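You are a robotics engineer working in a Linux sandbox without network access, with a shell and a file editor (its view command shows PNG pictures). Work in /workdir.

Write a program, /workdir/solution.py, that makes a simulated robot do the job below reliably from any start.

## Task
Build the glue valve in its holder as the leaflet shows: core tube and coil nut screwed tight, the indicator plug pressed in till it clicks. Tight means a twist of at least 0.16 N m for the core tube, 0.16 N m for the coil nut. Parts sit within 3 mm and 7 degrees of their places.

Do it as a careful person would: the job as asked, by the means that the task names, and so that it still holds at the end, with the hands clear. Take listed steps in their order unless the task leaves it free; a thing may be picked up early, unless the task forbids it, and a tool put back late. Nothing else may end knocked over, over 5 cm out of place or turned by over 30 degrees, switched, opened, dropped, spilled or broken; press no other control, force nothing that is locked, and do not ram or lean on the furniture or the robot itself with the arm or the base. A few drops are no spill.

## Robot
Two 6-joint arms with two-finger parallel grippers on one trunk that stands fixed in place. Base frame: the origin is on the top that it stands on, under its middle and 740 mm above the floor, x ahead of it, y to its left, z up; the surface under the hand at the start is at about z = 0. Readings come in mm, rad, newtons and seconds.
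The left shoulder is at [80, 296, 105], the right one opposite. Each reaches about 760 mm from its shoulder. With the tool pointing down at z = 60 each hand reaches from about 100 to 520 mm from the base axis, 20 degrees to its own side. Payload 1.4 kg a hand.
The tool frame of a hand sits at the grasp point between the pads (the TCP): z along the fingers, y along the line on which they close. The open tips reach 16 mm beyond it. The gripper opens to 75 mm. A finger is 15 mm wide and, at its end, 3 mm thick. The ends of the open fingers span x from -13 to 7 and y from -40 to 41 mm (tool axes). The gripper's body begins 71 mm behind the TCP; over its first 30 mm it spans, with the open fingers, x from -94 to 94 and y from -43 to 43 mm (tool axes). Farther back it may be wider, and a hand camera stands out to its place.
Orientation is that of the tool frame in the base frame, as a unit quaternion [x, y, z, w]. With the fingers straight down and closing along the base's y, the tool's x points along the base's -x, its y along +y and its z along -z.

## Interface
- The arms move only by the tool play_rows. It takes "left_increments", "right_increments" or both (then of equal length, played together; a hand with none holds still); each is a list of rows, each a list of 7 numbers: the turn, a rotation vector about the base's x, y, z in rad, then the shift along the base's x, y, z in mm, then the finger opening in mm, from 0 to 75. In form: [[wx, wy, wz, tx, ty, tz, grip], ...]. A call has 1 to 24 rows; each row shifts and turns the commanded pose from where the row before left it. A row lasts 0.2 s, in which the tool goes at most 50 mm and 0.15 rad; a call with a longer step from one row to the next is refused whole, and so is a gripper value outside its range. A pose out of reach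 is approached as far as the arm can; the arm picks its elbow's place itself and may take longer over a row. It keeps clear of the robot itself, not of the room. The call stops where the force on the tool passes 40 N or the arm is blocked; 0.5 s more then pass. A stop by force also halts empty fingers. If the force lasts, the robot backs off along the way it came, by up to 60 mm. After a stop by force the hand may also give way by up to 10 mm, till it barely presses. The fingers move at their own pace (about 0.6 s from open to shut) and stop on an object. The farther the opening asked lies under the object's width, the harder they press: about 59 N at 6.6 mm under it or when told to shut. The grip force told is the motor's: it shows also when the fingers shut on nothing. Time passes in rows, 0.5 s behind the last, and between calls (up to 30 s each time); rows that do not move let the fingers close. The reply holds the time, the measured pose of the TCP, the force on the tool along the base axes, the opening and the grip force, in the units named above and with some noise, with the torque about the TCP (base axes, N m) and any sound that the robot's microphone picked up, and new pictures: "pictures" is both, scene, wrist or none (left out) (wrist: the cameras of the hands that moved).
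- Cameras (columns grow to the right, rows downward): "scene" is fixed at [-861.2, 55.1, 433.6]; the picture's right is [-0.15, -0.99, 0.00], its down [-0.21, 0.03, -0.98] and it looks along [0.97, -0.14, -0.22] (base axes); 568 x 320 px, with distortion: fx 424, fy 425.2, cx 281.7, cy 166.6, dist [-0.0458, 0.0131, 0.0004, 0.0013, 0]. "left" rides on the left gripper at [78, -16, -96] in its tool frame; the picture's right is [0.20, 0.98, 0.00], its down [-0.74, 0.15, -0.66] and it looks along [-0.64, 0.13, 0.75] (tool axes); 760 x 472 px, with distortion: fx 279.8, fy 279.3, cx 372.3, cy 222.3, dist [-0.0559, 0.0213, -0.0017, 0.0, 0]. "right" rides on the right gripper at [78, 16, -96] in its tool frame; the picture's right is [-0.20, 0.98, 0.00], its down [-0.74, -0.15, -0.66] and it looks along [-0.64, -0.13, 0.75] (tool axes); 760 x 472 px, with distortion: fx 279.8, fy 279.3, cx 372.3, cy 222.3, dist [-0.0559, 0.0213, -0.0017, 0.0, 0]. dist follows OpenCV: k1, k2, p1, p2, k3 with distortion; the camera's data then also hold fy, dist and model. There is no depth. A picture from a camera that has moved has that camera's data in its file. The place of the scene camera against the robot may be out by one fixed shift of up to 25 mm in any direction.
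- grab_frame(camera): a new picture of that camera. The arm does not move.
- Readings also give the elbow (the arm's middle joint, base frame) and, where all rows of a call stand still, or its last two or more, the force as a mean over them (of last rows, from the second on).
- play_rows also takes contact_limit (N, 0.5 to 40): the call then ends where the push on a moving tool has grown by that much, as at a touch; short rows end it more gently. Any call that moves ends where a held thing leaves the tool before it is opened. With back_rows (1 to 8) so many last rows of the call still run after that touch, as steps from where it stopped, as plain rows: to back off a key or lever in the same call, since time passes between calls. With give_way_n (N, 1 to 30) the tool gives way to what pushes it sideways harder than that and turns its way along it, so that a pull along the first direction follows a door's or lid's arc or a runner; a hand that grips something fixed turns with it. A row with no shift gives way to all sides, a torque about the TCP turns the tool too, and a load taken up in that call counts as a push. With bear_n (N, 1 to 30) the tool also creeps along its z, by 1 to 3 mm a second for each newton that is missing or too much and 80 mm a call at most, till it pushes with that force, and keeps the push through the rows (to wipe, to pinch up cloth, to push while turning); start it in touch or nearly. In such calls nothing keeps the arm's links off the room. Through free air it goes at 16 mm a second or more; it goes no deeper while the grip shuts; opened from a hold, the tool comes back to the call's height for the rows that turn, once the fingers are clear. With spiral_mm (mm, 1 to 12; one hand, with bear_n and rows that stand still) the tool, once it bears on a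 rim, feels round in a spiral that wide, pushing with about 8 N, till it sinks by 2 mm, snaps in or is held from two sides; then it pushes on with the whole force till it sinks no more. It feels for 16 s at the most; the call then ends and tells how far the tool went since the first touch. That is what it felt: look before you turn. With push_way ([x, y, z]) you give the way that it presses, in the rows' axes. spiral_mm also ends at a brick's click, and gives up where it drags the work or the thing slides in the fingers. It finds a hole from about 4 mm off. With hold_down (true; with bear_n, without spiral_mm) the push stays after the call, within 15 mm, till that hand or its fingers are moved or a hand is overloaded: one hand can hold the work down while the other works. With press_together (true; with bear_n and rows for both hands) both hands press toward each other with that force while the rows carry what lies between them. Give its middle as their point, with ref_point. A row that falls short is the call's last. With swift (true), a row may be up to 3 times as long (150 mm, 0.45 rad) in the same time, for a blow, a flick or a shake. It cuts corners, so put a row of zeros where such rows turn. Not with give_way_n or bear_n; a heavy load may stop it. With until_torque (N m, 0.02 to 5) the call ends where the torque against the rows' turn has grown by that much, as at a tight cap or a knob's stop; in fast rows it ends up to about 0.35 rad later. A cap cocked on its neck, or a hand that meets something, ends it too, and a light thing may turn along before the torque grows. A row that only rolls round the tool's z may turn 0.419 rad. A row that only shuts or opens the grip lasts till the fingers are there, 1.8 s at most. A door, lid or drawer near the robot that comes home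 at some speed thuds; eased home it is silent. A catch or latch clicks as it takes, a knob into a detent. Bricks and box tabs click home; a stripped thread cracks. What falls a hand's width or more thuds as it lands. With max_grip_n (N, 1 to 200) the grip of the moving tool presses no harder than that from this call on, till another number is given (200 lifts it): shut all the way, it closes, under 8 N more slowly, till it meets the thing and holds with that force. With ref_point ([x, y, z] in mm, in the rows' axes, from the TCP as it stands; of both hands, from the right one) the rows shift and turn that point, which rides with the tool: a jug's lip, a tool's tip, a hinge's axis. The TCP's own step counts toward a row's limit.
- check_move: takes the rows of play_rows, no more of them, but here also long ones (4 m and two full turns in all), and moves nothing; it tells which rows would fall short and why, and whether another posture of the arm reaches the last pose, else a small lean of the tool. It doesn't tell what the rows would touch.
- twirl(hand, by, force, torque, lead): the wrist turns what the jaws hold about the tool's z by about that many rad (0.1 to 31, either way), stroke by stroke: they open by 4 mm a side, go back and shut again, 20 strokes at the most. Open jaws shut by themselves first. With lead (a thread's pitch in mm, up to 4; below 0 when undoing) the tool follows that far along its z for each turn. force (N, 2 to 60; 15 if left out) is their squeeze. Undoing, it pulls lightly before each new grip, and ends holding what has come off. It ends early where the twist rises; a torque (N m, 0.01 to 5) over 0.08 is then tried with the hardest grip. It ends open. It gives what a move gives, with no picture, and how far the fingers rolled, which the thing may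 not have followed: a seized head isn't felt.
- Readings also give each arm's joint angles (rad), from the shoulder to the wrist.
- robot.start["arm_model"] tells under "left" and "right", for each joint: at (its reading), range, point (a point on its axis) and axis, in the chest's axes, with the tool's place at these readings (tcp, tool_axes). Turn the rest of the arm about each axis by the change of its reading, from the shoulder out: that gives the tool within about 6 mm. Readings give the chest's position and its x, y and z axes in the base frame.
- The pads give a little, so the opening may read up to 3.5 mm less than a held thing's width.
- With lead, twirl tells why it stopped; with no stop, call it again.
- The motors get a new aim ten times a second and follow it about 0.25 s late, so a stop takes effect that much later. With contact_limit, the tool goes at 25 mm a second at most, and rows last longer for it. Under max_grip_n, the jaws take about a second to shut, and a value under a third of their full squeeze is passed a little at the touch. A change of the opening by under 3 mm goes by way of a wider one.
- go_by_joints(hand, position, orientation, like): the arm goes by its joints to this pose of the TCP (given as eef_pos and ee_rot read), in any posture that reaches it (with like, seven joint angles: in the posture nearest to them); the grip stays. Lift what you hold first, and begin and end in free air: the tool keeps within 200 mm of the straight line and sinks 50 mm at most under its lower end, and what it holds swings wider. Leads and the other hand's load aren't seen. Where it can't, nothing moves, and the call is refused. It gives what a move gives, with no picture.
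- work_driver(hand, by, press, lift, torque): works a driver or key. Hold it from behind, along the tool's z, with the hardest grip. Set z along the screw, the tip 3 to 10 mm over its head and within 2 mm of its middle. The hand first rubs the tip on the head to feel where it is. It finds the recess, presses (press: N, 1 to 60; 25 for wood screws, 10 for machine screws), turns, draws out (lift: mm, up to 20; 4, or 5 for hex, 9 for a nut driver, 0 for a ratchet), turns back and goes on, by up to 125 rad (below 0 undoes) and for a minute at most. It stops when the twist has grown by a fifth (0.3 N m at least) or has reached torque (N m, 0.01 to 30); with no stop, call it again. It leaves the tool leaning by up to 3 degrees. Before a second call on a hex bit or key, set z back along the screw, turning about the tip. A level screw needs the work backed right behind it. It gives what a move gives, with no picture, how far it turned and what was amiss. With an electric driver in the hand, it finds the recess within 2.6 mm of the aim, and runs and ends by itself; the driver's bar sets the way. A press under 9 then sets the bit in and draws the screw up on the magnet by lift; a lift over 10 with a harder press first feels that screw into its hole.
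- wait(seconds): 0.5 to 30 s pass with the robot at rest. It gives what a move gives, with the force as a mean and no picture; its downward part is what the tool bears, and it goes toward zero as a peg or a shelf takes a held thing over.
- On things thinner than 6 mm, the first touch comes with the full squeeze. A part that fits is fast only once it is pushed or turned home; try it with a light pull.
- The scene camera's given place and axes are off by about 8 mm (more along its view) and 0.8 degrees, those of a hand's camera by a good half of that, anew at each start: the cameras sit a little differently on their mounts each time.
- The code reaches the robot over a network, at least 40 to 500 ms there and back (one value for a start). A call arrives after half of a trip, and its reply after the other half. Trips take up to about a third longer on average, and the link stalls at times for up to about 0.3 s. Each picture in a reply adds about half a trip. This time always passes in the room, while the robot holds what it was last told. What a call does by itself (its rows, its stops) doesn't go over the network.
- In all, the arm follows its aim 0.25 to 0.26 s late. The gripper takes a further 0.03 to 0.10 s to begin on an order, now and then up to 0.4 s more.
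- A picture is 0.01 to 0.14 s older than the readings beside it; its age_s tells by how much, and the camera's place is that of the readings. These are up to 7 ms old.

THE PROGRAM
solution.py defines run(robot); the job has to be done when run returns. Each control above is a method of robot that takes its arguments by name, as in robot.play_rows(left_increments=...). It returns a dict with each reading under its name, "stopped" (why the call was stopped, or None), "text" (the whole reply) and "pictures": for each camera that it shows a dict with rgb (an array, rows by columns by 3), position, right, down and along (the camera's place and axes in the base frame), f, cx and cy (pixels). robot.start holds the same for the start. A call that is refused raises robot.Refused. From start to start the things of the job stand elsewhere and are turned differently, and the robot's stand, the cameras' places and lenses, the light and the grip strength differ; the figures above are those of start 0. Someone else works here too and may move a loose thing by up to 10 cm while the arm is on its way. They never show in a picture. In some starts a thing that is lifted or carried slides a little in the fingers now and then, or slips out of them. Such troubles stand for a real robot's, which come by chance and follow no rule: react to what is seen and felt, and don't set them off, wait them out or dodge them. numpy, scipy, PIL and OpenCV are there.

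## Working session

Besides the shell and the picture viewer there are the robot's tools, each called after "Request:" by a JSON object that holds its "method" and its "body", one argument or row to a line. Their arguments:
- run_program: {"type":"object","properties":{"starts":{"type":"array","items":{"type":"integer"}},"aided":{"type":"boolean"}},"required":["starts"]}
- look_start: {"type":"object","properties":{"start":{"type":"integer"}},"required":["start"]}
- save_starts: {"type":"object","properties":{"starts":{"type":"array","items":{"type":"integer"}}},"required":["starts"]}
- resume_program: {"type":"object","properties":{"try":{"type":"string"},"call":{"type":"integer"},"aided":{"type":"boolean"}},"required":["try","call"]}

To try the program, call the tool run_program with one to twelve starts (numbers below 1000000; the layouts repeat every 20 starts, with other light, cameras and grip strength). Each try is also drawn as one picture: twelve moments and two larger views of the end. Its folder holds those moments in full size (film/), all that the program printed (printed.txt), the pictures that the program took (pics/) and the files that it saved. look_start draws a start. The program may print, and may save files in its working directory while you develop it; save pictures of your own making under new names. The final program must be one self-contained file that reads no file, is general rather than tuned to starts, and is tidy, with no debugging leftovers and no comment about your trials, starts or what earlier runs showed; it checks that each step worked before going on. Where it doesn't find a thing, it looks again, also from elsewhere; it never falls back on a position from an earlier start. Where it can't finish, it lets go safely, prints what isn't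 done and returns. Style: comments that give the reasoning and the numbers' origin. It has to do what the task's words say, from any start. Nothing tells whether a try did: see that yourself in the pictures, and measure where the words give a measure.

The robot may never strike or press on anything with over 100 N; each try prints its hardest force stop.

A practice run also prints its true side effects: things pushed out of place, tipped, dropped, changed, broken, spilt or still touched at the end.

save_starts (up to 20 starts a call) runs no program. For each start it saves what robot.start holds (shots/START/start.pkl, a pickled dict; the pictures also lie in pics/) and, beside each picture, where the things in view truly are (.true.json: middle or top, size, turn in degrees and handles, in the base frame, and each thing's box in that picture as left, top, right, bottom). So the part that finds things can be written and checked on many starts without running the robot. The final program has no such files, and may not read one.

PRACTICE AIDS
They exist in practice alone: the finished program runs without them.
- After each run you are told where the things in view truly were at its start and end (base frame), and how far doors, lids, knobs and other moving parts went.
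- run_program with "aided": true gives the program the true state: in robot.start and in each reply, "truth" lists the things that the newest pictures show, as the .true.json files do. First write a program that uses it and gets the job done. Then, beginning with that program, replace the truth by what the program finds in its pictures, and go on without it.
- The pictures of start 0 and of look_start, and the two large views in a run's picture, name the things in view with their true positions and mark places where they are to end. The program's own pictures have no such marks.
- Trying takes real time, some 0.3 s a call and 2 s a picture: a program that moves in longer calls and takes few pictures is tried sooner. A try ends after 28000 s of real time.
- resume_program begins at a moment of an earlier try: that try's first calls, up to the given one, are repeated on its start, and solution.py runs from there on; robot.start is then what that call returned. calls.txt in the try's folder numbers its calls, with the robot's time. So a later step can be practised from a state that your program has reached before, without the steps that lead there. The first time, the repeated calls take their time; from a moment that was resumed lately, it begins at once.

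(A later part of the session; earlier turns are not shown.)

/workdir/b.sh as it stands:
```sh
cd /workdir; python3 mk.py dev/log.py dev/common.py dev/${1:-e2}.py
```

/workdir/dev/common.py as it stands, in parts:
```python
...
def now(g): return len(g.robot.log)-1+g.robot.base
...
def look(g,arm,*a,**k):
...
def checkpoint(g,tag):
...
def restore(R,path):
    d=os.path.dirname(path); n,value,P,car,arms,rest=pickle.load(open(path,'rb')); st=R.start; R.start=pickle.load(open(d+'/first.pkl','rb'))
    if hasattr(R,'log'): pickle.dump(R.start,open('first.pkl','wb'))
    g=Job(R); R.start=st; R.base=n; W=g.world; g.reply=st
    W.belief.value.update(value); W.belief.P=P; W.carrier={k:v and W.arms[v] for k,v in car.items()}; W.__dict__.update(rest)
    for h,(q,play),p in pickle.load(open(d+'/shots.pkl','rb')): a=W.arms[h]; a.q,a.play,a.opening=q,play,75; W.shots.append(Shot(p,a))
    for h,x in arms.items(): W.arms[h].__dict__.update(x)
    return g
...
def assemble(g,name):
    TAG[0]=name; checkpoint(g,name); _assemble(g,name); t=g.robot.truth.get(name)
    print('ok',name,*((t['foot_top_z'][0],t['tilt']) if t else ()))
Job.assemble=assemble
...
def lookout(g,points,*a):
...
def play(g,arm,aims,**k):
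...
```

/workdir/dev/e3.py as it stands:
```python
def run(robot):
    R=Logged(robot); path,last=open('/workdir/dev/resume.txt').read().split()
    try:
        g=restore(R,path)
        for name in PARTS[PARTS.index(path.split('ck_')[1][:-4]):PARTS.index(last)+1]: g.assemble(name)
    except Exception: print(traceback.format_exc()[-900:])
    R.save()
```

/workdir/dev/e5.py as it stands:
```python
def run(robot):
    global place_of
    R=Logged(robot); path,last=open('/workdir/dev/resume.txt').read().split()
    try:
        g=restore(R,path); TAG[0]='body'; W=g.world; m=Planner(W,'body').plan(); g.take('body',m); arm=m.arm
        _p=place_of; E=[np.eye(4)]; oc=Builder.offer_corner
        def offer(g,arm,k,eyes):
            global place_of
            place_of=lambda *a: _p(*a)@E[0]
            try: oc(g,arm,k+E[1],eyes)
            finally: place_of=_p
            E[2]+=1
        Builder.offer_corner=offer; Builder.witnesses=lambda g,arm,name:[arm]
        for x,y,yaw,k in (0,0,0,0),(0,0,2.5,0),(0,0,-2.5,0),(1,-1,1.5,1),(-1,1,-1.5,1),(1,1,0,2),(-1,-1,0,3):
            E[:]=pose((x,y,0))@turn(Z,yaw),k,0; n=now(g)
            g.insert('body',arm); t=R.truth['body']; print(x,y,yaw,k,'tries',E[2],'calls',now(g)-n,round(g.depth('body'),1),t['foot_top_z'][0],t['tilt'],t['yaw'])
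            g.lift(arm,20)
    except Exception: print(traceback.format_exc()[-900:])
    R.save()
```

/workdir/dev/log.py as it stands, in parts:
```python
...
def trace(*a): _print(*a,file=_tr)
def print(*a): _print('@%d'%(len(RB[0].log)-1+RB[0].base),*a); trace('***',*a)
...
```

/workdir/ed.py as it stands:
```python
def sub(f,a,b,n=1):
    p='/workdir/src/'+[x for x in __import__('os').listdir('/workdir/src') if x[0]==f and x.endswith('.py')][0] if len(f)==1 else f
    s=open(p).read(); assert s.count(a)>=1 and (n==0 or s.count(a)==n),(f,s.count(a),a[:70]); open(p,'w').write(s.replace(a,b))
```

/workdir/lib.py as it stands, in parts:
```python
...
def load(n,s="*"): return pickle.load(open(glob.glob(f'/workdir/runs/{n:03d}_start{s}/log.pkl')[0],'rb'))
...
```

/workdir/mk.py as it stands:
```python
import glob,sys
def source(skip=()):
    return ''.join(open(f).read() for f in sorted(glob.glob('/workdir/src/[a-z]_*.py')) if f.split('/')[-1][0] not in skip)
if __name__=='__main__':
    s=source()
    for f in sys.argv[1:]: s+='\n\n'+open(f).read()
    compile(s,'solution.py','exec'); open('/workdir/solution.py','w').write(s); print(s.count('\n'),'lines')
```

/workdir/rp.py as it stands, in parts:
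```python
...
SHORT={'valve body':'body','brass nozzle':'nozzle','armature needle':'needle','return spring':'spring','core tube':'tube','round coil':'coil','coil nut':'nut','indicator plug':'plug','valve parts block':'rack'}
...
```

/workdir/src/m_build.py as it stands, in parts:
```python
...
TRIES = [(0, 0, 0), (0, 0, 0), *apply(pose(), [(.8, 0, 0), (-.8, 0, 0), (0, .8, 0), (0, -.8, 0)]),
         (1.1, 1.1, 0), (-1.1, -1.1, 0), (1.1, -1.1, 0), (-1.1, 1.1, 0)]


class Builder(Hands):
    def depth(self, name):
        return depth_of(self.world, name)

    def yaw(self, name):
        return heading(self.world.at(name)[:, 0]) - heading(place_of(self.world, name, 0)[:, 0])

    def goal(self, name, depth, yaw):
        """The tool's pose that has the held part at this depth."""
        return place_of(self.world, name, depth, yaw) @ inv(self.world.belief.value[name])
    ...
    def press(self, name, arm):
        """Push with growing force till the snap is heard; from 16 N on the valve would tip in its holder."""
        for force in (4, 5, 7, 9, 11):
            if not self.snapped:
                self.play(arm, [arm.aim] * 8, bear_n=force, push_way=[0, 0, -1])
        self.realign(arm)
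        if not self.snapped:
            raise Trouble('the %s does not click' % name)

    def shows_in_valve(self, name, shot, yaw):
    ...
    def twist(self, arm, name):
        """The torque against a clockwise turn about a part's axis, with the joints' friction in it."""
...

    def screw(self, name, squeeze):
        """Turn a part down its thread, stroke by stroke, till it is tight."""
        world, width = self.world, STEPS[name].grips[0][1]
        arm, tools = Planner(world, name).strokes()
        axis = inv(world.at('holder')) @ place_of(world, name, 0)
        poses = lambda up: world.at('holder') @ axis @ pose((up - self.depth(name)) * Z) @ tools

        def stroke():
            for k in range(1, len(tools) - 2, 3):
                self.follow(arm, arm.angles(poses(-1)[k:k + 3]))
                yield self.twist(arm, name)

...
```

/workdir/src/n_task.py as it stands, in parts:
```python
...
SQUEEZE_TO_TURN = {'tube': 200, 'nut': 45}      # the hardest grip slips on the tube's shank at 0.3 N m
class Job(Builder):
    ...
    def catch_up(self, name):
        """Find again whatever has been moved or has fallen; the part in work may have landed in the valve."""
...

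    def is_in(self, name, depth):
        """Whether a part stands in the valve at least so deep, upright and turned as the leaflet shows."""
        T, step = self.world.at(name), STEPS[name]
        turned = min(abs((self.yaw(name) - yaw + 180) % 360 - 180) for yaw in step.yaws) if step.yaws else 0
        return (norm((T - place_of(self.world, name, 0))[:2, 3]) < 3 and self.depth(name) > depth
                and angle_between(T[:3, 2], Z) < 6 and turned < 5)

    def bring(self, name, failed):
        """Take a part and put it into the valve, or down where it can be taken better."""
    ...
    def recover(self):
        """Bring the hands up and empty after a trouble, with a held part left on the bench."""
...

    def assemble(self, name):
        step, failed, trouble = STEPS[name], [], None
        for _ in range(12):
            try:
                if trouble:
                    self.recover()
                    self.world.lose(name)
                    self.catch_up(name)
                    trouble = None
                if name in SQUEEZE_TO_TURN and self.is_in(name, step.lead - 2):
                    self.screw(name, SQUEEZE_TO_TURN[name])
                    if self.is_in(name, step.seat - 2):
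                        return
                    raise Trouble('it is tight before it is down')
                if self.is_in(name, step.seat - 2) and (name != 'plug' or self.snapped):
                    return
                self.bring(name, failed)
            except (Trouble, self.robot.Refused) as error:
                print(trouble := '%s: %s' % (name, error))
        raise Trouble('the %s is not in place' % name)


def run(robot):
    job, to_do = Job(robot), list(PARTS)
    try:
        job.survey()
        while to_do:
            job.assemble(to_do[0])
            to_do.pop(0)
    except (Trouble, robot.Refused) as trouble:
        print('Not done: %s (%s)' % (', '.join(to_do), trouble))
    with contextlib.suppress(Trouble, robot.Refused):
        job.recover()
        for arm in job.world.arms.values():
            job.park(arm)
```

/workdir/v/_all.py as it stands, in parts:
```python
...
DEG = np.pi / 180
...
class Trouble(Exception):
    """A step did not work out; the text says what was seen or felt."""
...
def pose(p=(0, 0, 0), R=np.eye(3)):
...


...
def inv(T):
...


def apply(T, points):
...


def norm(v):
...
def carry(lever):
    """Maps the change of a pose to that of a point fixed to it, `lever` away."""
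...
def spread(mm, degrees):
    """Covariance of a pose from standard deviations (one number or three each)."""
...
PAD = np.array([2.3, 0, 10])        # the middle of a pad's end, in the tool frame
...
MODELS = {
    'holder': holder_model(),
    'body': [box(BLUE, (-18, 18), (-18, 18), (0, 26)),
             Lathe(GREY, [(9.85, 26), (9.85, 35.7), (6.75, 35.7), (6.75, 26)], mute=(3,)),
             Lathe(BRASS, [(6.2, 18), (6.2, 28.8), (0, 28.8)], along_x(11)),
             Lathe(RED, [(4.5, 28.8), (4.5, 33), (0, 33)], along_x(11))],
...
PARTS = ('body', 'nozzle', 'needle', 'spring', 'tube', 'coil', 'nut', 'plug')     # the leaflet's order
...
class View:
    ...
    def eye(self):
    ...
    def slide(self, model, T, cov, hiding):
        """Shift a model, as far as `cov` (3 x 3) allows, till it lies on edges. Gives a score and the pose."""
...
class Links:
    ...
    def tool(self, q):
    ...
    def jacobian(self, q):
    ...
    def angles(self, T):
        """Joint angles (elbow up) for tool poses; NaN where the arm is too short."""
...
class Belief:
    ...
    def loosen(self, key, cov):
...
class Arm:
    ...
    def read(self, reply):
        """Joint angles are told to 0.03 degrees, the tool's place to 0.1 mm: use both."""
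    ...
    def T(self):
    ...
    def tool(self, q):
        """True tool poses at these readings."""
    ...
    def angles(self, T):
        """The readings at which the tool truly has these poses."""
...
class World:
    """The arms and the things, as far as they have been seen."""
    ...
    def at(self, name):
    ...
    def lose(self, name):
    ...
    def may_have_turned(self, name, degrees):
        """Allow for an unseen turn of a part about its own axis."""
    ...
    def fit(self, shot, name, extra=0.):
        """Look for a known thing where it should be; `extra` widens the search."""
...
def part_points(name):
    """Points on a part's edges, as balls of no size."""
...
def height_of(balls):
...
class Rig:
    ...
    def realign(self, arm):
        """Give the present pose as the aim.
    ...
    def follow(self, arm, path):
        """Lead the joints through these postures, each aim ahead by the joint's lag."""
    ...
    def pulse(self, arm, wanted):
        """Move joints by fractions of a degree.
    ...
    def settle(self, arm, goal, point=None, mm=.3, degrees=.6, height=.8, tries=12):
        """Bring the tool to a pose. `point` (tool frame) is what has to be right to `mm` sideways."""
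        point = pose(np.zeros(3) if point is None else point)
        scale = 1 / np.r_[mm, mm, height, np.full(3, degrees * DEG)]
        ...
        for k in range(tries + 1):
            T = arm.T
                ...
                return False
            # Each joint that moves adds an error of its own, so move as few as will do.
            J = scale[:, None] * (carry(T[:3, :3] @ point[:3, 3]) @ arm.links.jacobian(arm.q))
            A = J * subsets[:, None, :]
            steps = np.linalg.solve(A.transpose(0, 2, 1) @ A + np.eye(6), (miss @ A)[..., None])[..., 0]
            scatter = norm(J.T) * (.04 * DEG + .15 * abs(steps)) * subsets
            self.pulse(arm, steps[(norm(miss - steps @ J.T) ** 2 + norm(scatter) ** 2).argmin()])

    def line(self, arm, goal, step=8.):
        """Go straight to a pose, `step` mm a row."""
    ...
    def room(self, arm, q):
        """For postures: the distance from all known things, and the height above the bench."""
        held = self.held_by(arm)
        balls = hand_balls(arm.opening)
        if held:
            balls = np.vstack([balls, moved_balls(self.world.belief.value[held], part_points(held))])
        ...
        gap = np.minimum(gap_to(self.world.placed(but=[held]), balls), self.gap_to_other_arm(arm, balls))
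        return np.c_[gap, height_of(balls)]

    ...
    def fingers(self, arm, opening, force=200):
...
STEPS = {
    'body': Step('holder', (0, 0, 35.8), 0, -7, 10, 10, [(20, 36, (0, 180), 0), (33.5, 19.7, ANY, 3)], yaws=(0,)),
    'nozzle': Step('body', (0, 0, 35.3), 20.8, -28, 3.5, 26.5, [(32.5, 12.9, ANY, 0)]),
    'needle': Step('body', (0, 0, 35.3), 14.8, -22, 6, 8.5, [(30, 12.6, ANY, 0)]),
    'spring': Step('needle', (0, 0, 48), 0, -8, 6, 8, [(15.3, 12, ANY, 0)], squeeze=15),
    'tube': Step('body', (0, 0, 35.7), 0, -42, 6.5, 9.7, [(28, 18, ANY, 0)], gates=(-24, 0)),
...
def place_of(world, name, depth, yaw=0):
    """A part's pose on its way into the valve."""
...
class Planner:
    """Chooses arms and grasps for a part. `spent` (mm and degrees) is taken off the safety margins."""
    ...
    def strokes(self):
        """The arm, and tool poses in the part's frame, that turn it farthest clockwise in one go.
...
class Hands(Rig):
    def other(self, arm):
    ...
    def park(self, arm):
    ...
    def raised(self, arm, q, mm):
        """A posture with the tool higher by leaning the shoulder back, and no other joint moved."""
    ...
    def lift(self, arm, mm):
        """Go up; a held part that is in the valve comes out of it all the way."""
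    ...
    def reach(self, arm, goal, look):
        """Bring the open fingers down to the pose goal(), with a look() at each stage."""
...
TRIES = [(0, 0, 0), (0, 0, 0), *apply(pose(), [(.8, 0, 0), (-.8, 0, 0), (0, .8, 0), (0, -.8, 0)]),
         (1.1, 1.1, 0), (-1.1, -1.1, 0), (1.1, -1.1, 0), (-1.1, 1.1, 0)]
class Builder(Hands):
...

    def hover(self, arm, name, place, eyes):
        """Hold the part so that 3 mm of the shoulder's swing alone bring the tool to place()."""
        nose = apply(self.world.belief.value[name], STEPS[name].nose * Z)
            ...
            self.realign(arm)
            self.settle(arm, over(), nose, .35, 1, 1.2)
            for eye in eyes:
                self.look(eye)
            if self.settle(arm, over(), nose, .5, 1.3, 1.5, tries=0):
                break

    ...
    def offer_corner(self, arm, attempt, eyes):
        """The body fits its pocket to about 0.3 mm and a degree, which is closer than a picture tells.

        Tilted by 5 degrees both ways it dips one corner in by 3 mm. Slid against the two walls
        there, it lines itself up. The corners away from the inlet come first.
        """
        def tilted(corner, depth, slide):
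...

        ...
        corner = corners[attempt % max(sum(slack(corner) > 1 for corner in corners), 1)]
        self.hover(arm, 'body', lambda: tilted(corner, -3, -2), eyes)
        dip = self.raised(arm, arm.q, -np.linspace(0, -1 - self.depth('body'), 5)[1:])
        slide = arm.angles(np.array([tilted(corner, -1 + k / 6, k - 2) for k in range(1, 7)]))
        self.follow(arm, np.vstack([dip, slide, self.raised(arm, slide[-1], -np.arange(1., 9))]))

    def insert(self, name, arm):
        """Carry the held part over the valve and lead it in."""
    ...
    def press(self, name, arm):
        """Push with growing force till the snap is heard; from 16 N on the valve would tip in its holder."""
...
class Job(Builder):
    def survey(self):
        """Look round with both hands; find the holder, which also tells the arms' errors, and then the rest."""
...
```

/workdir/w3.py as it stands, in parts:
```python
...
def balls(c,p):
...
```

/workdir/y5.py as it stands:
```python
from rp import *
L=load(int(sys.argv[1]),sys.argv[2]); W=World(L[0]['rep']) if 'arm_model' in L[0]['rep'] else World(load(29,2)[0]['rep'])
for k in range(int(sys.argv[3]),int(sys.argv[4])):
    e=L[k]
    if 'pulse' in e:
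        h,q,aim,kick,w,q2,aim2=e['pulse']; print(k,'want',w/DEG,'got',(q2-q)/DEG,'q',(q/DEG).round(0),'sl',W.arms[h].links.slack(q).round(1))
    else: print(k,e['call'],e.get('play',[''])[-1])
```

```bash
cd /workdir; sed -i "s/W=World(L\[0\]\['rep'\]) if .*/W=World(pickle.load(open('runs\/029_start2\/first.pkl','rb')))/" y5.py; python3 y5.py 31 2 18 52; grep hover runs/031*/trace.txt | head -8 | cut -c1-170
```

```text
18 play_rows follow
19 play_rows picture
20 play_rows follow
21 go_by_joints 
22 play_rows picture
23 go_by_joints 
24 want [ 0.34  0.    0.   -0.65  0.    0.  ] got [ 0.25  0.02  0.   -0.98 -0.01  0.  ] q [-36.  30.  79.  76.  -5.  49.] sl 12.0
25 want [ 0.27 -0.19  0.27  0.    0.   -0.3 ] got [ 0.19 -0.04  0.56 -0.04 -0.02 -0.51] q [-36.  30.  79.  75.  -5.  49.] sl 13.0
26 want [ 0.   -0.33  0.   -0.28 -0.14  0.  ] got [-0.   -0.42  0.01 -0.37  0.   -0.  ] q [-36.  30.  80.  75.  -5.  48.] sl 13.0
27 want [ 0.    0.    0.1   0.   -0.14  0.  ] got [-0.04 -0.02  0.49 -0.08 -0.04 -0.01] q [-36.  30.  80.  75.  -5.  48.] sl 13.4
28 want [ 0.   -0.29  0.   -0.3  -0.13  0.  ] got [ 0.01 -0.48  0.01 -0.42  0.    0.  ] q [-36.  30.  80.  75.  -5.  48.] sl 13.5
29 want [ 0.    0.06  0.13  0.   -0.14  0.  ] got [-0.07  0.04 -0.01  0.08 -0.02  0.01] q [-36.  30.  80.  74.  -5.  48.] sl 13.9
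30 want [ 0.    0.06  0.1   0.   -0.13  0.  ] got [-0.02  0.2   0.01 -0.01 -0.1  -0.  ] q [-36.  30.  80.  74.  -5.  48.] sl 13.8
31 want [ 0.    0.    0.    0.   -0.16 -0.35] got [-0.03 -0.01  0.02 -0.08 -0.21 -0.47] q [-36.  30.  80.  74.  -5.  48.] sl 13.8
32 want [ 0.    0.    0.    0.    0.   -0.07] got [ 0.04  0.06 -0.07  0.08  0.08  0.01] q [-36.  30.  80.  74.  -6.  48.] sl 13.9
33 want [0.   0.   0.07 0.   0.   0.17] got [ 0.01 -0.01  0.03 -0.08 -0.    0.05] q [-36.  30.  80.  74.  -6.  48.] sl 13.8
34 want [ 0.   -0.15  0.12  0.    0.    0.22] got [-0.   -0.06  0.03 -0.01  0.01  0.23] q [-36.  30.  80.  74.  -6.  48.] sl 13.9
35 want [ 0.    0.    0.    0.    0.   -0.18] got [ 0.02  0.07 -0.03  0.   -0.02 -0.23] q [-36.  30.  80.  74.  -6.  48.] sl 13.9
36 play_rows picture
37 go_by_joints 
38 want [ 0.   -0.17  0.1   0.    0.24  0.  ] got [-0.04 -0.04  0.16 -0.07  0.43 -0.  ] q [-36.  30.  80.  74.  -6.  48.] sl 13.9
39 want [ 0.   -0.15  0.    0.   -0.09  0.22] got [-0.   -0.01 -0.01  0.06 -0.17  0.23] q [-36.  30.  81.  74.  -5.  48.] sl 14.0
40 want [ 0.   -0.14  0.    0.    0.    0.3 ] got [-0.03 -0.53  0.04 -0.02 -0.02  0.18] q [-36.  30.  81.  74.  -5.  48.] sl 13.9
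41 want [0.   0.31 0.   0.   0.   0.26] got [-0.01  0.06  0.01  0.    0.01  0.29] q [-36.  29.  81.  74.  -5.  48.] sl 13.9
42 want [0.   0.25 0.   0.   0.   0.  ] got [ 0.04  0.24  0.02  0.02  0.01 -0.  ] q [-36.  29.  81.  74.  -5.  48.] sl 13.9
43 want [0.   0.   0.   0.   0.   0.11] got [ 0.01  0.   -0.   -0.01 -0.01  0.23] q [-36.  30.  81.  74.  -5.  48.] sl 13.9
44 want [ 0.    0.    0.    0.    0.   -0.15] got [ 0.06  0.01  0.   -0.    0.02 -0.12] q [-36.  30.  81.  74.  -5.  49.] sl 13.9
45 want [ 0.   0.   0.   0.   0.  -0.1] got [-0.04 -0.    0.01  0.01 -0.03 -0.11] q [-36.  30.  81.  74.  -5.  49.] sl 13.9
46 want [ 0.    0.    0.   -0.08  0.   -0.29] got [-0.01  0.01 -0.   -0.18  0.01 -0.34] q [-36.  30.  81.  74.  -5.  48.] sl 13.9
47 want [0.   0.   0.1  0.   0.   0.22] got [ 0.01  0.09  0.38  0.11 -0.01  0.17] q [-36.  30.  81.  74.  -5.  48.] sl 14.1
48 want [ 0.   -0.34  0.   -0.34  0.    0.04] got [ 0.01 -0.3   0.05 -0.22  0.    0.17] q [-36.  30.  81.  74.  -5.  48.] sl 14.0
49 want [ 0.   -0.12  0.   -0.21  0.    0.  ] got [ 0.03  0.01 -0.02 -0.02 -0.01  0.01] q [-36.  29.  81.  74.  -5.  48.] sl 14.2
50 play_rows picture
51 go_by_joints 
80 l hover body hol=0.66/1.4 bod=0.53/0.5 | xy [1.93 3.21] depth -7.0 sd [0.22 0.35 0.57] z 42.8 tilt 1.4 | true [378, 122, 61] foot 42 tilt 2 yaw -89
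94 l hover body hol=0.66/1.0 bod=0.53/0.4 | xy [1.67 2.27] depth -6.7 sd [0.2  0.33 0.53] z 42.5 tilt 1.6 | true [377, 122, 61] foot 42 tilt 2 yaw -89
108 l hover body hol=0.65/0.8 bod=0.52/0.4 | xy [2.76 2.82] depth -6.3 sd [0.19 0.32 0.51] z 42.1 tilt 2.0 | true [378, 121, 61] foot 41 tilt 2 yaw -89
130 l hover body hol=0.66/0.9 bod=0.53/0.4 | xy [2.62 2.35] depth -6.9 sd [0.18 0.29 0.47] z 42.7 tilt 1.7 | true [377, 121, 61] foot 42 tilt 2 yaw -86
144 l hover body hol=0.65/1.1 bod=0.53/0.3 | xy [1.98 2.68] depth -6.9 sd [0.18 0.3  0.48] z 42.7 tilt 2.2 | true [377, 122, 61] foot 42 tilt 3 yaw -87
158 l hover body hol=0.65/0.7 bod=0.53/0.3 | xy [2.45 2.23] depth -7.0 sd [0.18 0.29 0.48] z 42.8 tilt 2.3 | true [377, 121, 62] foot 42 tilt 3 yaw -87
175 l hover body hol=0.57/1.0 bod=0.55/0.5 | xy [ 2.42 -0.54] depth -3.8 sd [0.17 0.31 0.41] z 39.6 tilt 8.7 | true [372, 123, 59] foot 36 tilt 9 yaw -90
189 l hover body hol=0.56/0.4 bod=0.54/0.4 | xy [ 3.01 -0.46] depth -3.9 sd [0.17 0.3  0.4 ] z 39.8 tilt 8.9 | true [373, 122, 59] foot 36 tilt 9 yaw -90
```

```bash
cd /workdir; cat > y6.py <<'E'
from rp import *
if not os.path.exists('v/pulses.pkl'):
    P=[]
    for s in 1,2,5: P+=[(e['pulse'][4],e['pulse'][5]-e['pulse'][1],e['pulse'][1]) for e in load(29,s) if 'pulse' in e]
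    pickle.dump(np.array(P),open('v/pulses.pkl','wb'))
P=pickle.load(open('v/pulses.pkl','rb')); w,g=P[:,0]/DEG,P[:,1]/DEG; print(len(P))
for j in range(6):
    o=f'{j} idle sd {g[w[:,j]==0,j].std():.3f}'
    for lo,hi in (.001,.1),(.1,.2),(.2,.35),(.35,.6),(.6,9):
        m=(abs(w[:,j])>lo)&(abs(w[:,j])<=hi); e=(g[m,j]-w[m,j])*np.sign(w[m,j]); o+=f' | {m.sum():3d} {e.mean():5.2f} {e.std():.2f}' if m.any() else ' | -'
    print(o)
links=World(pickle.load(open('runs/029_start2/first.pkl','rb'))).arms['left'].links; ch=np.random.default_rng(0)
subsets=np.array(list(itertools.product((0,1),repeat=6)))
def noise(x):
    out=np.zeros(6)
    for j in range(6):
        if x[j]==0: k=ch.choice(np.flatnonzero(w[:,j]==0)); out[j]=g[k,j]*.5
        else:
            c=np.flatnonzero(w[:,j]!=0); k=ch.choice(c[np.argsort(abs(abs(w[c,j])-abs(x[j])))[:25]]); out[j]=(g[k,j]-w[k,j])*np.sign(w[k,j])*np.sign(x[j])
    return out
def sim(a,b,cap,tol=(.35,1,1.2),n=300):
    mm,deg,ht=tol; scale=1/np.r_[mm,mm,ht,np.full(3,deg*DEG)]; N=[]
    for i in range(n):
        q=P[ch.integers(len(P)),2]; T=links.tool(q); J=scale[:,None]*(carry(T[:3,:3]@[0,0,25])@links.jacobian(q)); d=ch.normal(0,[.2,.35,.4,.5,.4,.4])*DEG*(1+2*(i%4==0))
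        A=J*subsets[:,None,:]; Mi=np.linalg.inv(A.transpose(0,2,1)@A+np.eye(6))
        for k in range(13):
            miss=J@d
            if max(norm(miss[:2]),abs(miss[2]),norm(miss[3:]))<1: break
            steps=(Mi@(miss@A)[...,None])[...,0]; sc=norm(J.T)*(a*DEG+b*np.minimum(abs(steps),cap*DEG))*subsets
            c=norm(miss-steps@J.T)**2+norm(sc)**2; s=steps[c.argmin()]; d=d-s-noise(s/DEG)*DEG
        N+=[k]
    N=np.array(N); return f'{a} {b} {cap}: mean {N.mean():.1f} fail {(N==12).mean():.2f}'
for p in (.04,.15,9),(.04,.15,.4),(.04,0,0),(.06,0,0),(.08,0,0),(.025,0,0),(.04,.05,1): print(sim(*p),'|',sim(*p,tol=(.45,1.5,1.5)),flush=True)
E
python3 y6.py
```

```text
1615
0 idle sd 0.044 |  19  0.01 0.08 |  27 -0.04 0.07 |  12 -0.03 0.09 |   3 -0.07 0.23 | -
1 idle sd 0.020 | 267  0.03 0.14 | 241 -0.01 0.14 | 209 -0.08 0.20 |  68  0.04 0.25 |  27  0.16 0.26
2 idle sd 0.043 |  19  0.08 0.18 |  42  0.10 0.25 |  25  0.11 0.28 |  17  0.32 0.50 |   3 -0.04 0.36
3 idle sd 0.057 | 124  0.02 0.12 | 222 -0.00 0.15 | 189 -0.06 0.23 |  83 -0.06 0.26 |  17 -0.14 0.27
4 idle sd 0.031 | 182 -0.00 0.11 | 204 -0.03 0.11 |  83 -0.01 0.16 |  52 -0.09 0.21 |  15 -0.11 0.28
5 idle sd 0.031 | 298  0.04 0.10 | 300  0.02 0.11 | 207  0.00 0.14 |  90  0.01 0.14 |  28 -0.07 0.13
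0.04 0.15 9: mean 5.2 fail 0.11 | 0.04 0.15 9: mean 3.8 fail 0.03
0.04 0.15 0.4: mean 5.2 fail 0.14 | 0.04 0.15 0.4: mean 3.7 fail 0.04
0.04 0 0: mean 4.8 fail 0.03 | 0.04 0 0: mean 3.7 fail 0.01
0.06 0 0: mean 4.4 fail 0.03 | 0.06 0 0: mean 3.6 fail 0.01
0.08 0 0: mean 5.1 fail 0.12 | 0.08 0 0: mean 3.5 fail 0.02
0.025 0 0: mean 5.3 fail 0.06 | 0.025 0 0: mean 4.2 fail 0.04
0.04 0.05 1: mean 4.7 fail 0.06 | 0.04 0.05 1: mean 3.8 fail 0.02
```

```bash
cd /workdir; python3 - <<'E'
from ed import sub
sub('j','''            # Each joint that moves adds an error of its own, so move as few as will do.
''','''            # Each joint that moves adds an error of its own (0.06 degrees at best), so move as few as will do.
''')
sub('j','''            scatter = norm(J.T) * (.04 * DEG + .15 * abs(steps)) * subsets
            self.pulse(arm, steps[(norm(miss - steps @ J.T) ** 2 + norm(scatter) ** 2).argmin()])
''','''            scatter = norm(J.T) * .055 * DEG * subsets
            self.pulse(arm, steps[(norm(miss - steps @ J.T) ** 2 + norm(scatter) ** 2).argmin()])
''')
sub('m','''        """The body fits its pocket to about 0.3 mm and a degree, which is closer than a picture tells.

        Tilted by 5 degrees both ways it dips one corner in by 3 mm. Slid against the two walls
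        there, it lines itself up. The corners away from the inlet come first.
        """''','''        """The body fits its pocket to about 0.3 mm and a degree, which is closer than a picture tells.

        Tilted by 5 degrees both ways it dips one corner in by 3 mm. It is slid against the two walls
        there and turned to and fro till it drops. The corners away from the inlet come first.
        """''')
sub('m','''        self.hover(arm, 'body', lambda: tilted(corner, -3, -2), eyes)
''','''        self.line(arm, tilted(corner, -7, -2), 4)
        self.hover(arm, 'body', lambda: tilted(corner, -3, -2), eyes, 2)
''')
sub('m','''        self.follow(arm, np.vstack([dip, slide, self.raised(arm, slide[-1], -np.arange(1., 9))]))
''','''        press = self.raised(arm, slide[-1], -np.arange(1., 9))
        sweep = press[-1] + np.outer(3.5 * np.sin(np.arange(1, 21) * np.pi / 10), [0, 0, 0, 0, 0, DEG])
        self.follow(arm, np.vstack([dip, slide, press, sweep]))
''')
sub('m','''    def hover(self, arm, name, place, eyes):
        """Hold the part so that 3 mm of the shoulder's swing alone bring the tool to place()."""''','''    def hover(self, arm, name, place, eyes, ease=1):
        """Hold the part so that 3 mm of the shoulder's swing alone bring the tool to place()."""''')
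sub('m',"self.settle(arm, over(), nose, .35, 1, 1.2)","self.settle(arm, over(), nose, .35 * ease, 1.2, 1.2)")
sub('m',"nose, .5, 1.3, 1.5, tries=0)","nose, .5 * ease, 1.5, 1.5, tries=0)")
sub('dev/e5.py',"            g.insert('body',arm); t=","            with contextlib.suppress(Trouble): g.insert('body',arm)\n            t=")
sub('dev/e5.py',"TAG[0]='body';","TAG[0]='body'; del TRIES[3:];")
E
./b.sh e5
```

```text
2099 lines
```

Request:
{"method": "resume_program", "body": {
  "try": "029_start2",
  "call": 44,
  "aided": true
}}

```text
start 2: the program ran to its end; ended at 352 s after 159 calls; force stops 0; side effects: gv body is still touched; picture: runs/032_start2/film.png
truly, at the start (base frame, mm): valve body middle [281.0, 232.0, 18.0], turned -117.0 degrees; brass nozzle middle [377.0, 440.0, 17.0], turned 16.0 degrees; armature needle middle [316.0, 29.0, 6.0], turned 85.0 degrees; return spring middle [460.0, 344.0, 33.0], turned -99.0 degrees; round coil middle [408.0, -49.0, 18.0], turned 166.0 degrees; core tube middle [198.0, 145.0, 33.0], turned -53.0 degrees; coil nut middle [327.0, -13.0, 8.0], turned 8.0 degrees; indicator plug middle [453.0, 301.0, 39.0], turned -99.0 degrees; valve parts block middle [463.0, 366.0, 15.0], turned -99.0 degrees; clogged element middle [365.0, -510.0, 32.0], turned -90.0 degrees; leaflet middle [634.0, 130.0, 133.0], turned -90.0 degrees; grease tub middle [680.0, -200.0, 37.0], turned -90.0 degrees; shim carton middle [680.0, 550.0, 26.0], turned -90.0 degrees; filter cover middle [345.0, -710.0, 89.0], turned -90.0 degrees
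truly, at the end (base frame, mm): valve body middle [376.0, 121.0, 63.0], turned -90.0 degrees; brass nozzle middle [377.0, 440.0, 17.0], turned 16.0 degrees; armature needle middle [316.0, 29.0, 6.0], turned 85.0 degrees; return spring middle [460.0, 344.0, 33.0], turned -99.0 degrees; round coil middle [408.0, -49.0, 18.0], turned 166.0 degrees; core tube middle [198.0, 145.0, 33.0], turned -53.0 degrees; coil nut middle [327.0, -13.0, 8.0], turned 8.0 degrees; indicator plug middle [453.0, 301.0, 39.0], turned -99.0 degrees; leaflet middle [634.0, 130.0, 133.0], turned -90.0 degrees; clogged element middle [365.0, -510.0, 32.0], turned -90.0 degrees; valve parts block middle [463.0, 366.0, 15.0], turned -99.0 degrees; filter cover middle [345.0, -710.0, 89.0], turned -90.0 degrees; grease tub middle [680.0, -200.0, 37.0], turned -90.0 degrees
@74 0 0 0 0 tries 1 calls 14 9.8 26.0 1 -89.0
@104 0 0 2.5 0 tries 2 calls 29 9.7 26.0 1 -90.0
@135 0 0 -2.5 0 tries 2 calls 30 9.7 26.0 1 -90.0
@149 1 -1 1.5 1 tries 1 calls 13 9.6 26.0 1 -89.0
@166 -1 1 -1.5 1 tries 1 calls 16 9.7 26.0 1 -89.0
@183 1 1 0 2 tries 1 calls 16 9.3 26.0 2 -90.0
@202 -1 -1 0 3 tries 1 calls 18 9.4 26.0 2 -90.0
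@203 real 216 cpu 15 sim 351.8
```

```bash
cd /workdir; grep insert runs/032*/trace.txt | cut -c1-180
```

```text
72 l insert body hol=0.64/1.3 bod=0.54/0.7 | xy [0.42 0.46] depth 5.8 sd [0.2  0.36 0.48] z 30.0 tilt 7.7 | true [373, 124, 49] foot 27 tilt 8 yaw -91
74 l insert body hol=0.67/2.1 bod=0.49/0.7 | xy [-0.14  0.12] depth 9.8 sd [0.19 0.32 0.5 ] z 26.0 tilt 0.6 | true [375, 123, 45] foot 26 tilt 1 yaw -89
86 l insert body hol=0.57/1.7 bod=0.52/1.2 | xy [0.52 1.39] depth -0.7 sd [0.19 0.32 0.43] z 36.5 tilt 8.6 | true [374, 124, 56] foot 33 tilt 9 yaw -88
102 l insert body hol=0.63/2.6 bod=0.50/0.9 | xy [ 0.06 -0.43] depth 5.4 sd [0.16 0.3  0.41] z 30.4 tilt 8.2 | true [377, 124, 49] foot 27 tilt 8 yaw -89
104 l insert body hol=0.67/2.2 bod=0.49/1.0 | xy [-0.65 -0.38] depth 9.7 sd [0.16 0.28 0.44] z 26.1 tilt 0.5 | true [375, 123, 44] foot 26 tilt 1 yaw -90
117 l insert body hol=0.61/1.0 bod=0.53/0.9 | xy [0.06 0.89] depth 0.1 sd [0.17 0.3  0.4 ] z 35.8 tilt 8.3 | true [374, 124, 55] foot 33 tilt 9 yaw -91
133 l insert body hol=0.62/1.3 bod=0.42/0.4 | xy [ 0.25 -0.51] depth 6.0 sd [0.14 0.27 0.38] z 29.8 tilt 8.2 | true [376, 124, 48] foot 27 tilt 7 yaw -90
135 l insert body hol=0.67/1.1 bod=0.43/0.6 | xy [-0.14 -0.16] depth 9.7 sd [0.15 0.26 0.41] z 26.1 tilt 0.8 | true [375, 123, 44] foot 26 tilt 1 yaw -90
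147 l insert body hol=0.62/1.9 bod=0.44/0.8 | xy [ 0.23 -0.5 ] depth 5.8 sd [0.14 0.26 0.37] z 30.0 tilt 8.4 | true [377, 124, 48] foot 27 tilt 8 yaw -90
149 l insert body hol=0.67/1.3 bod=0.46/0.9 | xy [-0.04  0.12] depth 9.6 sd [0.14 0.25 0.4 ] z 26.2 tilt 0.4 | true [375, 123, 44] foot 26 tilt 1 yaw -89
164 l insert body hol=0.63/1.1 bod=0.47/0.7 | xy [ 0.16 -0.49] depth 4.0 sd [0.14 0.26 0.36] z 31.8 tilt 8.7 | true [377, 124, 50] foot 29 tilt 8 yaw -90
166 l insert body hol=0.67/1.0 bod=0.42/0.8 | xy [-0.04 -0.24] depth 9.7 sd [0.14 0.25 0.39] z 26.2 tilt 0.8 | true [375, 123, 44] foot 26 tilt 1 yaw -89
181 l insert body hol=0.58/2.4 bod=0.43/1.0 | xy [-0.29  0.18] depth 3.2 sd [0.15 0.21 0.42] z 32.6 tilt 9.0 | true [374, 121, 50] foot 26 tilt 11 yaw -90
183 l insert body hol=0.68/0.8 bod=0.45/0.8 | xy [0.1  0.06] depth 9.3 sd [0.14 0.24 0.38] z 26.5 tilt 0.2 | true [375, 122, 45] foot 26 tilt 2 yaw -90
200 l insert body hol=0.62/0.8 bod=0.46/1.6 | xy [-0.27 -0.55] depth 3.2 sd [0.14 0.2  0.4 ] z 32.6 tilt 9.1 | true [377, 121, 50] foot 26 tilt 10 yaw -90
202 l insert body hol=0.68/0.9 bod=0.43/0.8 | xy [-0.19 -0.34] depth 9.4 sd [0.14 0.23 0.38] z 26.4 tilt 0.1 | true [375, 123, 44] foot 26 tilt 2 yaw -90
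```

```bash
cd /workdir; for s in 1 2 5; do grep "^idle\|^stroke" runs/029_start$s/trace.txt | cut -c1-150; done; cat > y7.py <<'E'
from rp import *
for s in range(20):
    TR={}
    for e in survey(s):
        for t in e['rep'].get('truth') or []: TR.setdefault(SHORT.get(t['name'],t['name']),t)
    o=[]
    for n,t in TR.items():
        if n in MODELS: continue
        d=min((norm(np.array(t['centre'])[:2]-np.array(u['centre'])[:2])-norm(t['size'][:2])/2,m) for m,u in TR.items() if m in PARTS)
        if d[0]<200 or (t['centre'][0]<450 and abs(t['centre'][1])<480): o+=[f"{n} {t['centre'][:2]} {np.round(t['size'])} {d[0]:.0f} {d[1]}"]
    print(s,*o,sep=' | ')
E
python3 y7.py
```

```text
idle right 0.0 [ 0.02  0.02  0.04  0.04 -0.01  0.06  0.05  0.01  0.03  0.05  0.05  0.04  0.05]
stroke [0.03 0.04 0.01 0.04 0.08 0.03 0.03 0.07 0.06 0.02 0.02 0.02 0.05] 17.0
stroke [ 0.02  0.02  0.03 -0.02  0.01  0.01 -0.01  0.   -0.02 -0.03  0.03  0.03 -0.01] 17.2
stroke [ 0.06  0.01  0.    0.02  0.05  0.    0.01  0.02 -0.01 -0.03  0.01  0.02  0.02] 17.0
stroke [ 0.02  0.03  0.02  0.04  0.02 -0.03 -0.02 -0.01  0.03  0.01 -0.02 -0.01 -0.05] 17.0
stroke [ 0.03 -0.01  0.01 -0.   -0.05 -0.01  0.07  0.21  0.32] 17.0
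idle left 0.0 [ 0.06  0.03  0.01 -0.01  0.04  0.07  0.07  0.04  0.02  0.06  0.08  0.03  0.03]
stroke [ 0.01  0.04  0.06  0.07  0.03 -0.02  0.02  0.03  0.06  0.03  0.    0.04  0.02] 17.0
stroke [ 0.01  0.    0.02  0.02 -0.02 -0.01 -0.    0.    0.02 -0.02 -0.02  0.05  0.05] 17.0
stroke [-0.04  0.01  0.    0.01  0.01  0.03  0.02 -0.01 -0.03  0.01  0.01 -0.03 -0.  ] 17.3
stroke [ 0.   -0.02  0.03  0.01  0.01 -0.    0.01  0.03  0.05  0.01  0.04 -0.04  0.03] 17.3
stroke [-0.04  0.01  0.02  0.01  0.    0.01  0.08  0.23  0.29] 17.3
idle left 0.0 [ 0.04  0.05  0.    0.04  0.02  0.02  0.   -0.02  0.    0.03  0.05  0.02 -0.  ]
stroke [ 0.02  0.05  0.06  0.06  0.04 -0.    0.07  0.09  0.06  0.03  0.01  0.05  0.04] 17.2
stroke [ 0.01 -0.02  0.01 -0.01  0.02  0.03  0.01  0.02  0.05 -0.01 -0.01  0.07  0.05] 17.2
stroke [-0.03  0.01  0.04  0.05  0.    0.03 -0.    0.01  0.03 -0.    0.04  0.01  0.03] 17.1
stroke [-0.   -0.02  0.02 -0.03 -0.02  0.02  0.02  0.02 -0.03  0.05  0.04 -0.01  0.  ] 16.9
stroke [ 0.04 -0.02  0.02  0.03 -0.02  0.    0.1   0.26] 17.1
0 | shim carton [304.0, 375.0] [95. 62. 52.] 322 nut
1
2
3 | shim carton [630.0, 400.0] [95. 62. 52.] 167 nozzle
4
5
6 | shim carton [304.0, 375.0] [95. 62. 52.] 244 spring
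7
8
9 | shim carton [680.0, 250.0] [95. 62. 52.] 119 body
10
11 | shim carton [680.0, 250.0] [95. 62. 52.] 116 body
12 | shim carton [233.0, 445.0] [95. 62. 52.] 160 needle
13
14 | shim carton [680.0, 350.0] [95. 62. 52.] 168 needle
15
16
17
18 | grease tub [680.0, -200.0] [81. 81. 73.] 108 coil
19
```

```bash
cd /workdir; python3 - <<'E'
import json,glob,collections
D=collections.defaultdict(list)
for s in range(20):
    T={}
    for f in glob.glob(f'shots/{s}/pics/*.true.json'):
        j=json.load(open(f)); j=j if isinstance(j,list) else j.get('things',j)
        for t in j: T[t['name']]=t
    from rp import *
    for e in survey(s):
        for t in e['rep'].get('truth') or []: T.setdefault(t['name'],t)
    for n,t in T.items(): D[n].append((s,*map(int,t['centre'][:2]),int(t['size'][2])))
for n,v in D.items():
    if n in SHORT or n=='leaflet':
        a=np.array(v); print(n,'x',a[:,1].min(),a[:,1].max(),'y',a[:,2].min(),a[:,2].max())
    else: print(n,v[0][3],[x[1:3] for x in v])
E
```

```text
valve body x 147 548 y -271 373
brass nozzle x 158 496 y -193 440
armature needle x 143 568 y -204 419
round coil x 129 623 y -423 11
core tube x 157 489 y -344 239
coil nut x 204 482 y -340 134
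indicator plug x 216 476 y -53 339
shim carton 52 [(304, 375), (680, 250), (680, 550), (630, 400), (680, 350), (630, 450), (304, 375), (680, 450), (680, 550), (680, 250), (680, 450), (680, 250), (233, 445), (680, 550), (680, 350), (680, 450), (630, 450), (630, 400), (680, 450)]
valve parts block x 177 463 y -18 393
leaflet x 498 634 y -225 162
return spring x 196 460 y -29 374
exchange valve 46 [(295, 720), (295, 720), (295, 720)]
clogged element 64 [(365, -510), (315, -660), (365, -710), (315, -610), (365, -610), (365, -510), (365, -610), (760, -527), (365, -510), (365, -710), (365, -610), (315, -610), (315, -660), (365, -510), (365, -610)]
grease tub 73 [(680, -200), (630, -350), (680, -400), (630, -300), (680, -300), (680, -200), (680, -300), (764, -85), (680, -200), (680, -400), (680, -300), (630, -300), (630, -350), (680, -200), (680, -300)]
filter cover 94 [(345, -710), (345, -710), (345, -710), (345, -710)]
```

```bash
cd /workdir; python3 - <<'E'
from ed import sub
sub('j','''        """For postures: the distance from all known things, and the height above the bench."""''','''        """For postures: the distance from all known things, and the height above the bench.

        More than 550 mm to the side the bench is not surveyed, and counts as 70 mm higher.
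        """''')
sub('j',"return np.c_[gap, height_of(balls)]","return np.c_[gap, height_of(balls - (abs(balls[..., 1:2]) > 550) * [0, 0, 70, 0])]")
a=open('src/m_build.py').read(); i=a.index('    def screw(')
a=a[:i]+'''    def stroke(self, arm, poses):
        """Turn the hand through these poses, and tell the twist after every third (18 degrees)."""
        for k in range(1, len(poses) - 2, 3):
            self.follow(arm, arm.angles(poses[k:k + 3]))
            yield self.twist(arm, poses)

    def screw(self, name, squeeze):
        """Turn a part down its thread, stroke by stroke, till it is tight.

        The joints' friction shows in the twist, so each reading is taken against those of the
        earlier strokes at the same angle, the first of them made with open fingers. They scatter by
        0.04 N m. The pads slip at about 0.3 N m, which keeps the thread from harm.
        """
        world, width = self.world, STEPS[name].grips[0][1]
        arm, tools = Planner(world, name).strokes()
        axis = inv(world.at('holder')) @ place_of(world, name, 0)
        poses = lambda up: world.at('holder') @ axis @ pose((up - self.depth(name)) * Z) @ tools
        tight = lambda: min(twists[-2:]) > TIGHT and sum(twists[-2:]) > 2 * (TIGHT + .04) or min(twists[-4:]) > TIGHT - .02
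        self.park(self.other(arm))
        self.fingers(arm, width + 16)
        self.reach(arm, lambda: poses(0)[0], lambda _: self.look(arm))
        free, twists = [list(self.stroke(arm, name, poses(-1)))], [0]
        while not tight():
            if len(twists) > 200:                   # ten turns; either thread has less than seven
                raise Trouble('it does not get tight')
            self.follow(arm, arm.angles(poses(1)[::-1]))
            self.realign(arm)
            self.look(arm)
            self.settle(arm, poses(0)[0], PAD, .8, 1.5, 1.5)
            self.fingers(arm, 0, squeeze)
            if abs(arm.opening - width) > 4:
                raise Trouble('the fingers do not find it')
            self.fixed.add(name)
            readings = []
            for reading, usual in zip(self.stroke(arm, name, poses(-1)), np.median(free, axis=0)):
                readings.append(reading)
                twists.append(reading - usual)
                if tight():
                    break
            free.append(readings)
            self.play(arm, [arm.q])
            self.fingers(arm, width + 16)
            world.belief.value[name] = pose(-len(readings) / 20 * Z) @ world.at(name)      # about 1 mm a turn
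            world.belief.loosen(name, spread((.1, .1, .5), .3))
        print('The %s is tight: %.2f N m.' % (name, max(twists[-4:])))
        self.lift(arm, 30)
        self.look(arm)
'''
a=a.replace("    def stroke(self, arm, poses):","    def stroke(self, arm, name, poses):").replace("yield self.twist(arm, poses)","yield self.twist(arm, name)")
a=a.replace('''class Builder(Hands):
''','''TIGHT = .16         # N m


class Builder(Hands):
    def __init__(self, robot):
        super().__init__(robot)
        self.fixed = set()          # parts that are on their thread or have clicked: pulling them would lift the valve

''').replace('''-1.1, 1.1, 0)]


TIGHT''','''-1.1, 1.1, 0)]
TIGHT''')
a=a.replace('''            raise Trouble('the %s does not click' % name)
''','''            raise Trouble('it does not click')
        self.fixed.add(name)
''')
open('src/m_build.py','w').write(a)
a=open('src/n_task.py').read(); i=a.index('    def assemble(')
a=a[:i]+'''    def assemble(self, name):
        world, step, failed, trouble = self.world, STEPS[name], [], None
        for built in PARTS[:PARTS.index(name)]:     # the valve has play in its holder
            if built in world.carrier:
                world.belief.loosen(built, spread(.15, .15))
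        if name in ('nut', 'plug'):
            world.may_have_turned('coil', 3)
        for _ in range(12):
            try:
                if trouble:
                    self.recover()
                    world.lose(name)
                    self.catch_up(name)
                    trouble = None
                if name in SQUEEZE_TO_TURN and (name in self.fixed or self.is_in(name, step.lead - 2)):
                    self.screw(name, SQUEEZE_TO_TURN[name])
                    if self.depth(name) > step.seat - 2.5:
                        return
                    raise Trouble('it is tight before it is down')
                if name in self.fixed or name != 'plug' and self.is_in(name, step.seat - 2):
                    return
                self.bring(name, failed)
            except (Trouble, self.robot.Refused) as error:
                print(trouble := '%s: %s' % (name, error))
        raise Trouble('the %s is not in place' % name)

    def check(self):
        """Look at the finished valve from two sides."""
        world, outer, seen = self.world, ('body', 'coil', 'nut', 'plug'), set()
        for name in outer:
            world.belief.loosen(name, spread(1, 2))
        points = np.vstack([apply(world.at(name), part_points(name)[::4, :3]) for name in outer])
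        for across in world.at('holder')[:3, :2].T:
            shot = self.lookout(points, across)
            seen |= {name for name, fit in shot.seen.items() if fit.quality > .3} if shot else set()
        amiss = [name for name in outer if name not in seen or not self.is_in(name, STEPS[name].seat - 2.5, 7)]
        print('Not seen in place at the end: %s.' % ', '.join(amiss) if amiss else 'The valve is built.')


def run(robot):
    job, to_do = Job(robot), list(PARTS)
    try:
        job.survey()
        while to_do:
            job.assemble(to_do[0])
            to_do.pop(0)
        job.check()
    except (Trouble, robot.Refused) as trouble:
        print('Not done: %s (%s)' % (', '.join(to_do), trouble))
    with contextlib.suppress(Trouble, robot.Refused):
        job.recover()
        for arm in job.world.arms.values():
            job.park(arm)
'''
a=a.replace("def is_in(self, name, depth):","def is_in(self, name, depth, degrees=4):").replace("and turned < 5)","and turned < degrees)")
open('src/n_task.py','w').write(a)
s=open('dev/common.py').read()
s+='''_stroke=Builder.stroke
def stroke(g,arm,name,poses):
    R=[]
    try:
        for r in _stroke(g,arm,name,poses): R.append(r); yield r
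    finally: trace('stroke',now(g),arm.name[0],np.round(R,2),arm.opening,g.reply[arm.name+'_grasp_force'])
Builder.stroke=stroke
_check=Job.check
def check(g):
    checkpoint(g,'check'); _check(g); trace('final',*[(n,round(g.depth(n),1),round((g.yaw(n)+90)%180-90,1)) for n in('body','coil','nut','plug')])
    print(*['%s %d/%d/%d'%(n[:3],t['foot_top_z'][0],t['tilt'],t['yaw']) for n in PARTS if (t:=g.robot.truth.get(n))])
Job.check=check
'''
s=s.replace("    print('ok',name,*((t['foot_top_z'][0],t['tilt']) if t else ()))","    trace('*** ok',name,now(g),*((t['foot_top_z'][0],t['tilt']) if t else ()))")
s=s.replace("g.reply=st\n","g.reply=st; g.fixed={x for x in('tube','nut','plug') if PARTS.index(x)<(PARTS+('check',)).index(path.split('ck_')[1][:-4])}\n")
open('dev/common.py','w').write(s)
sub('dev/e3.py',"g.assemble(name)\n","g.assemble(name)\n        if last=='plug': g.check()\n")
E
./b.sh
```

```text
2129 lines
```

```bash
cd /workdir; ls; wc -l src/*.py solution.py; ls runs | tail -5
```

```text
b.sh
dev
ed.py
ld.py
lib.py
m.sh
mk.py
mont.py
obs.py
pics
rp.py
runs
shapes.py
shots
solution.py
src
start0
t1.py
t10.py
t11.py
t2.py
t3.py
t4.py
t5.py
t6.py
t7.py
t8.py
t9.py
tab.py
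trace.txt
u1.py
u10.py
u11.py
u12.py
u13.py
u14.py
u15.py
u16.py
u2.py
u3.py
u4.py
u5.py
u6.py
u7.py
u8.py
u9.py
v
w1.py
w2.py
w3.py
w4.py
w5.py
w6.py
w7.py
w8.py
w9.py
x1.py
x2.py
x3.py
x4.py
x5.py
x6.py
y1.py
y2.py
y3.py
y4.py
y5.py
y6.py
y7.py
    98 src/a_head.py
   116 src/b_solids.py
    85 src/c_models.py
   152 src/d_view.py
    76 src/e_links.py
   141 src/f_belief.py
   223 src/g_world.py
   161 src/h_find.py
    64 src/i_room.py
   189 src/j_motion.py
   197 src/k_plan.py
   160 src/l_handle.py
   212 src/m_build.py
   134 src/n_task.py
  2129 solution.py
  4137 total
029_start3
029_start5
030_start3
031_start2
032_start2
```

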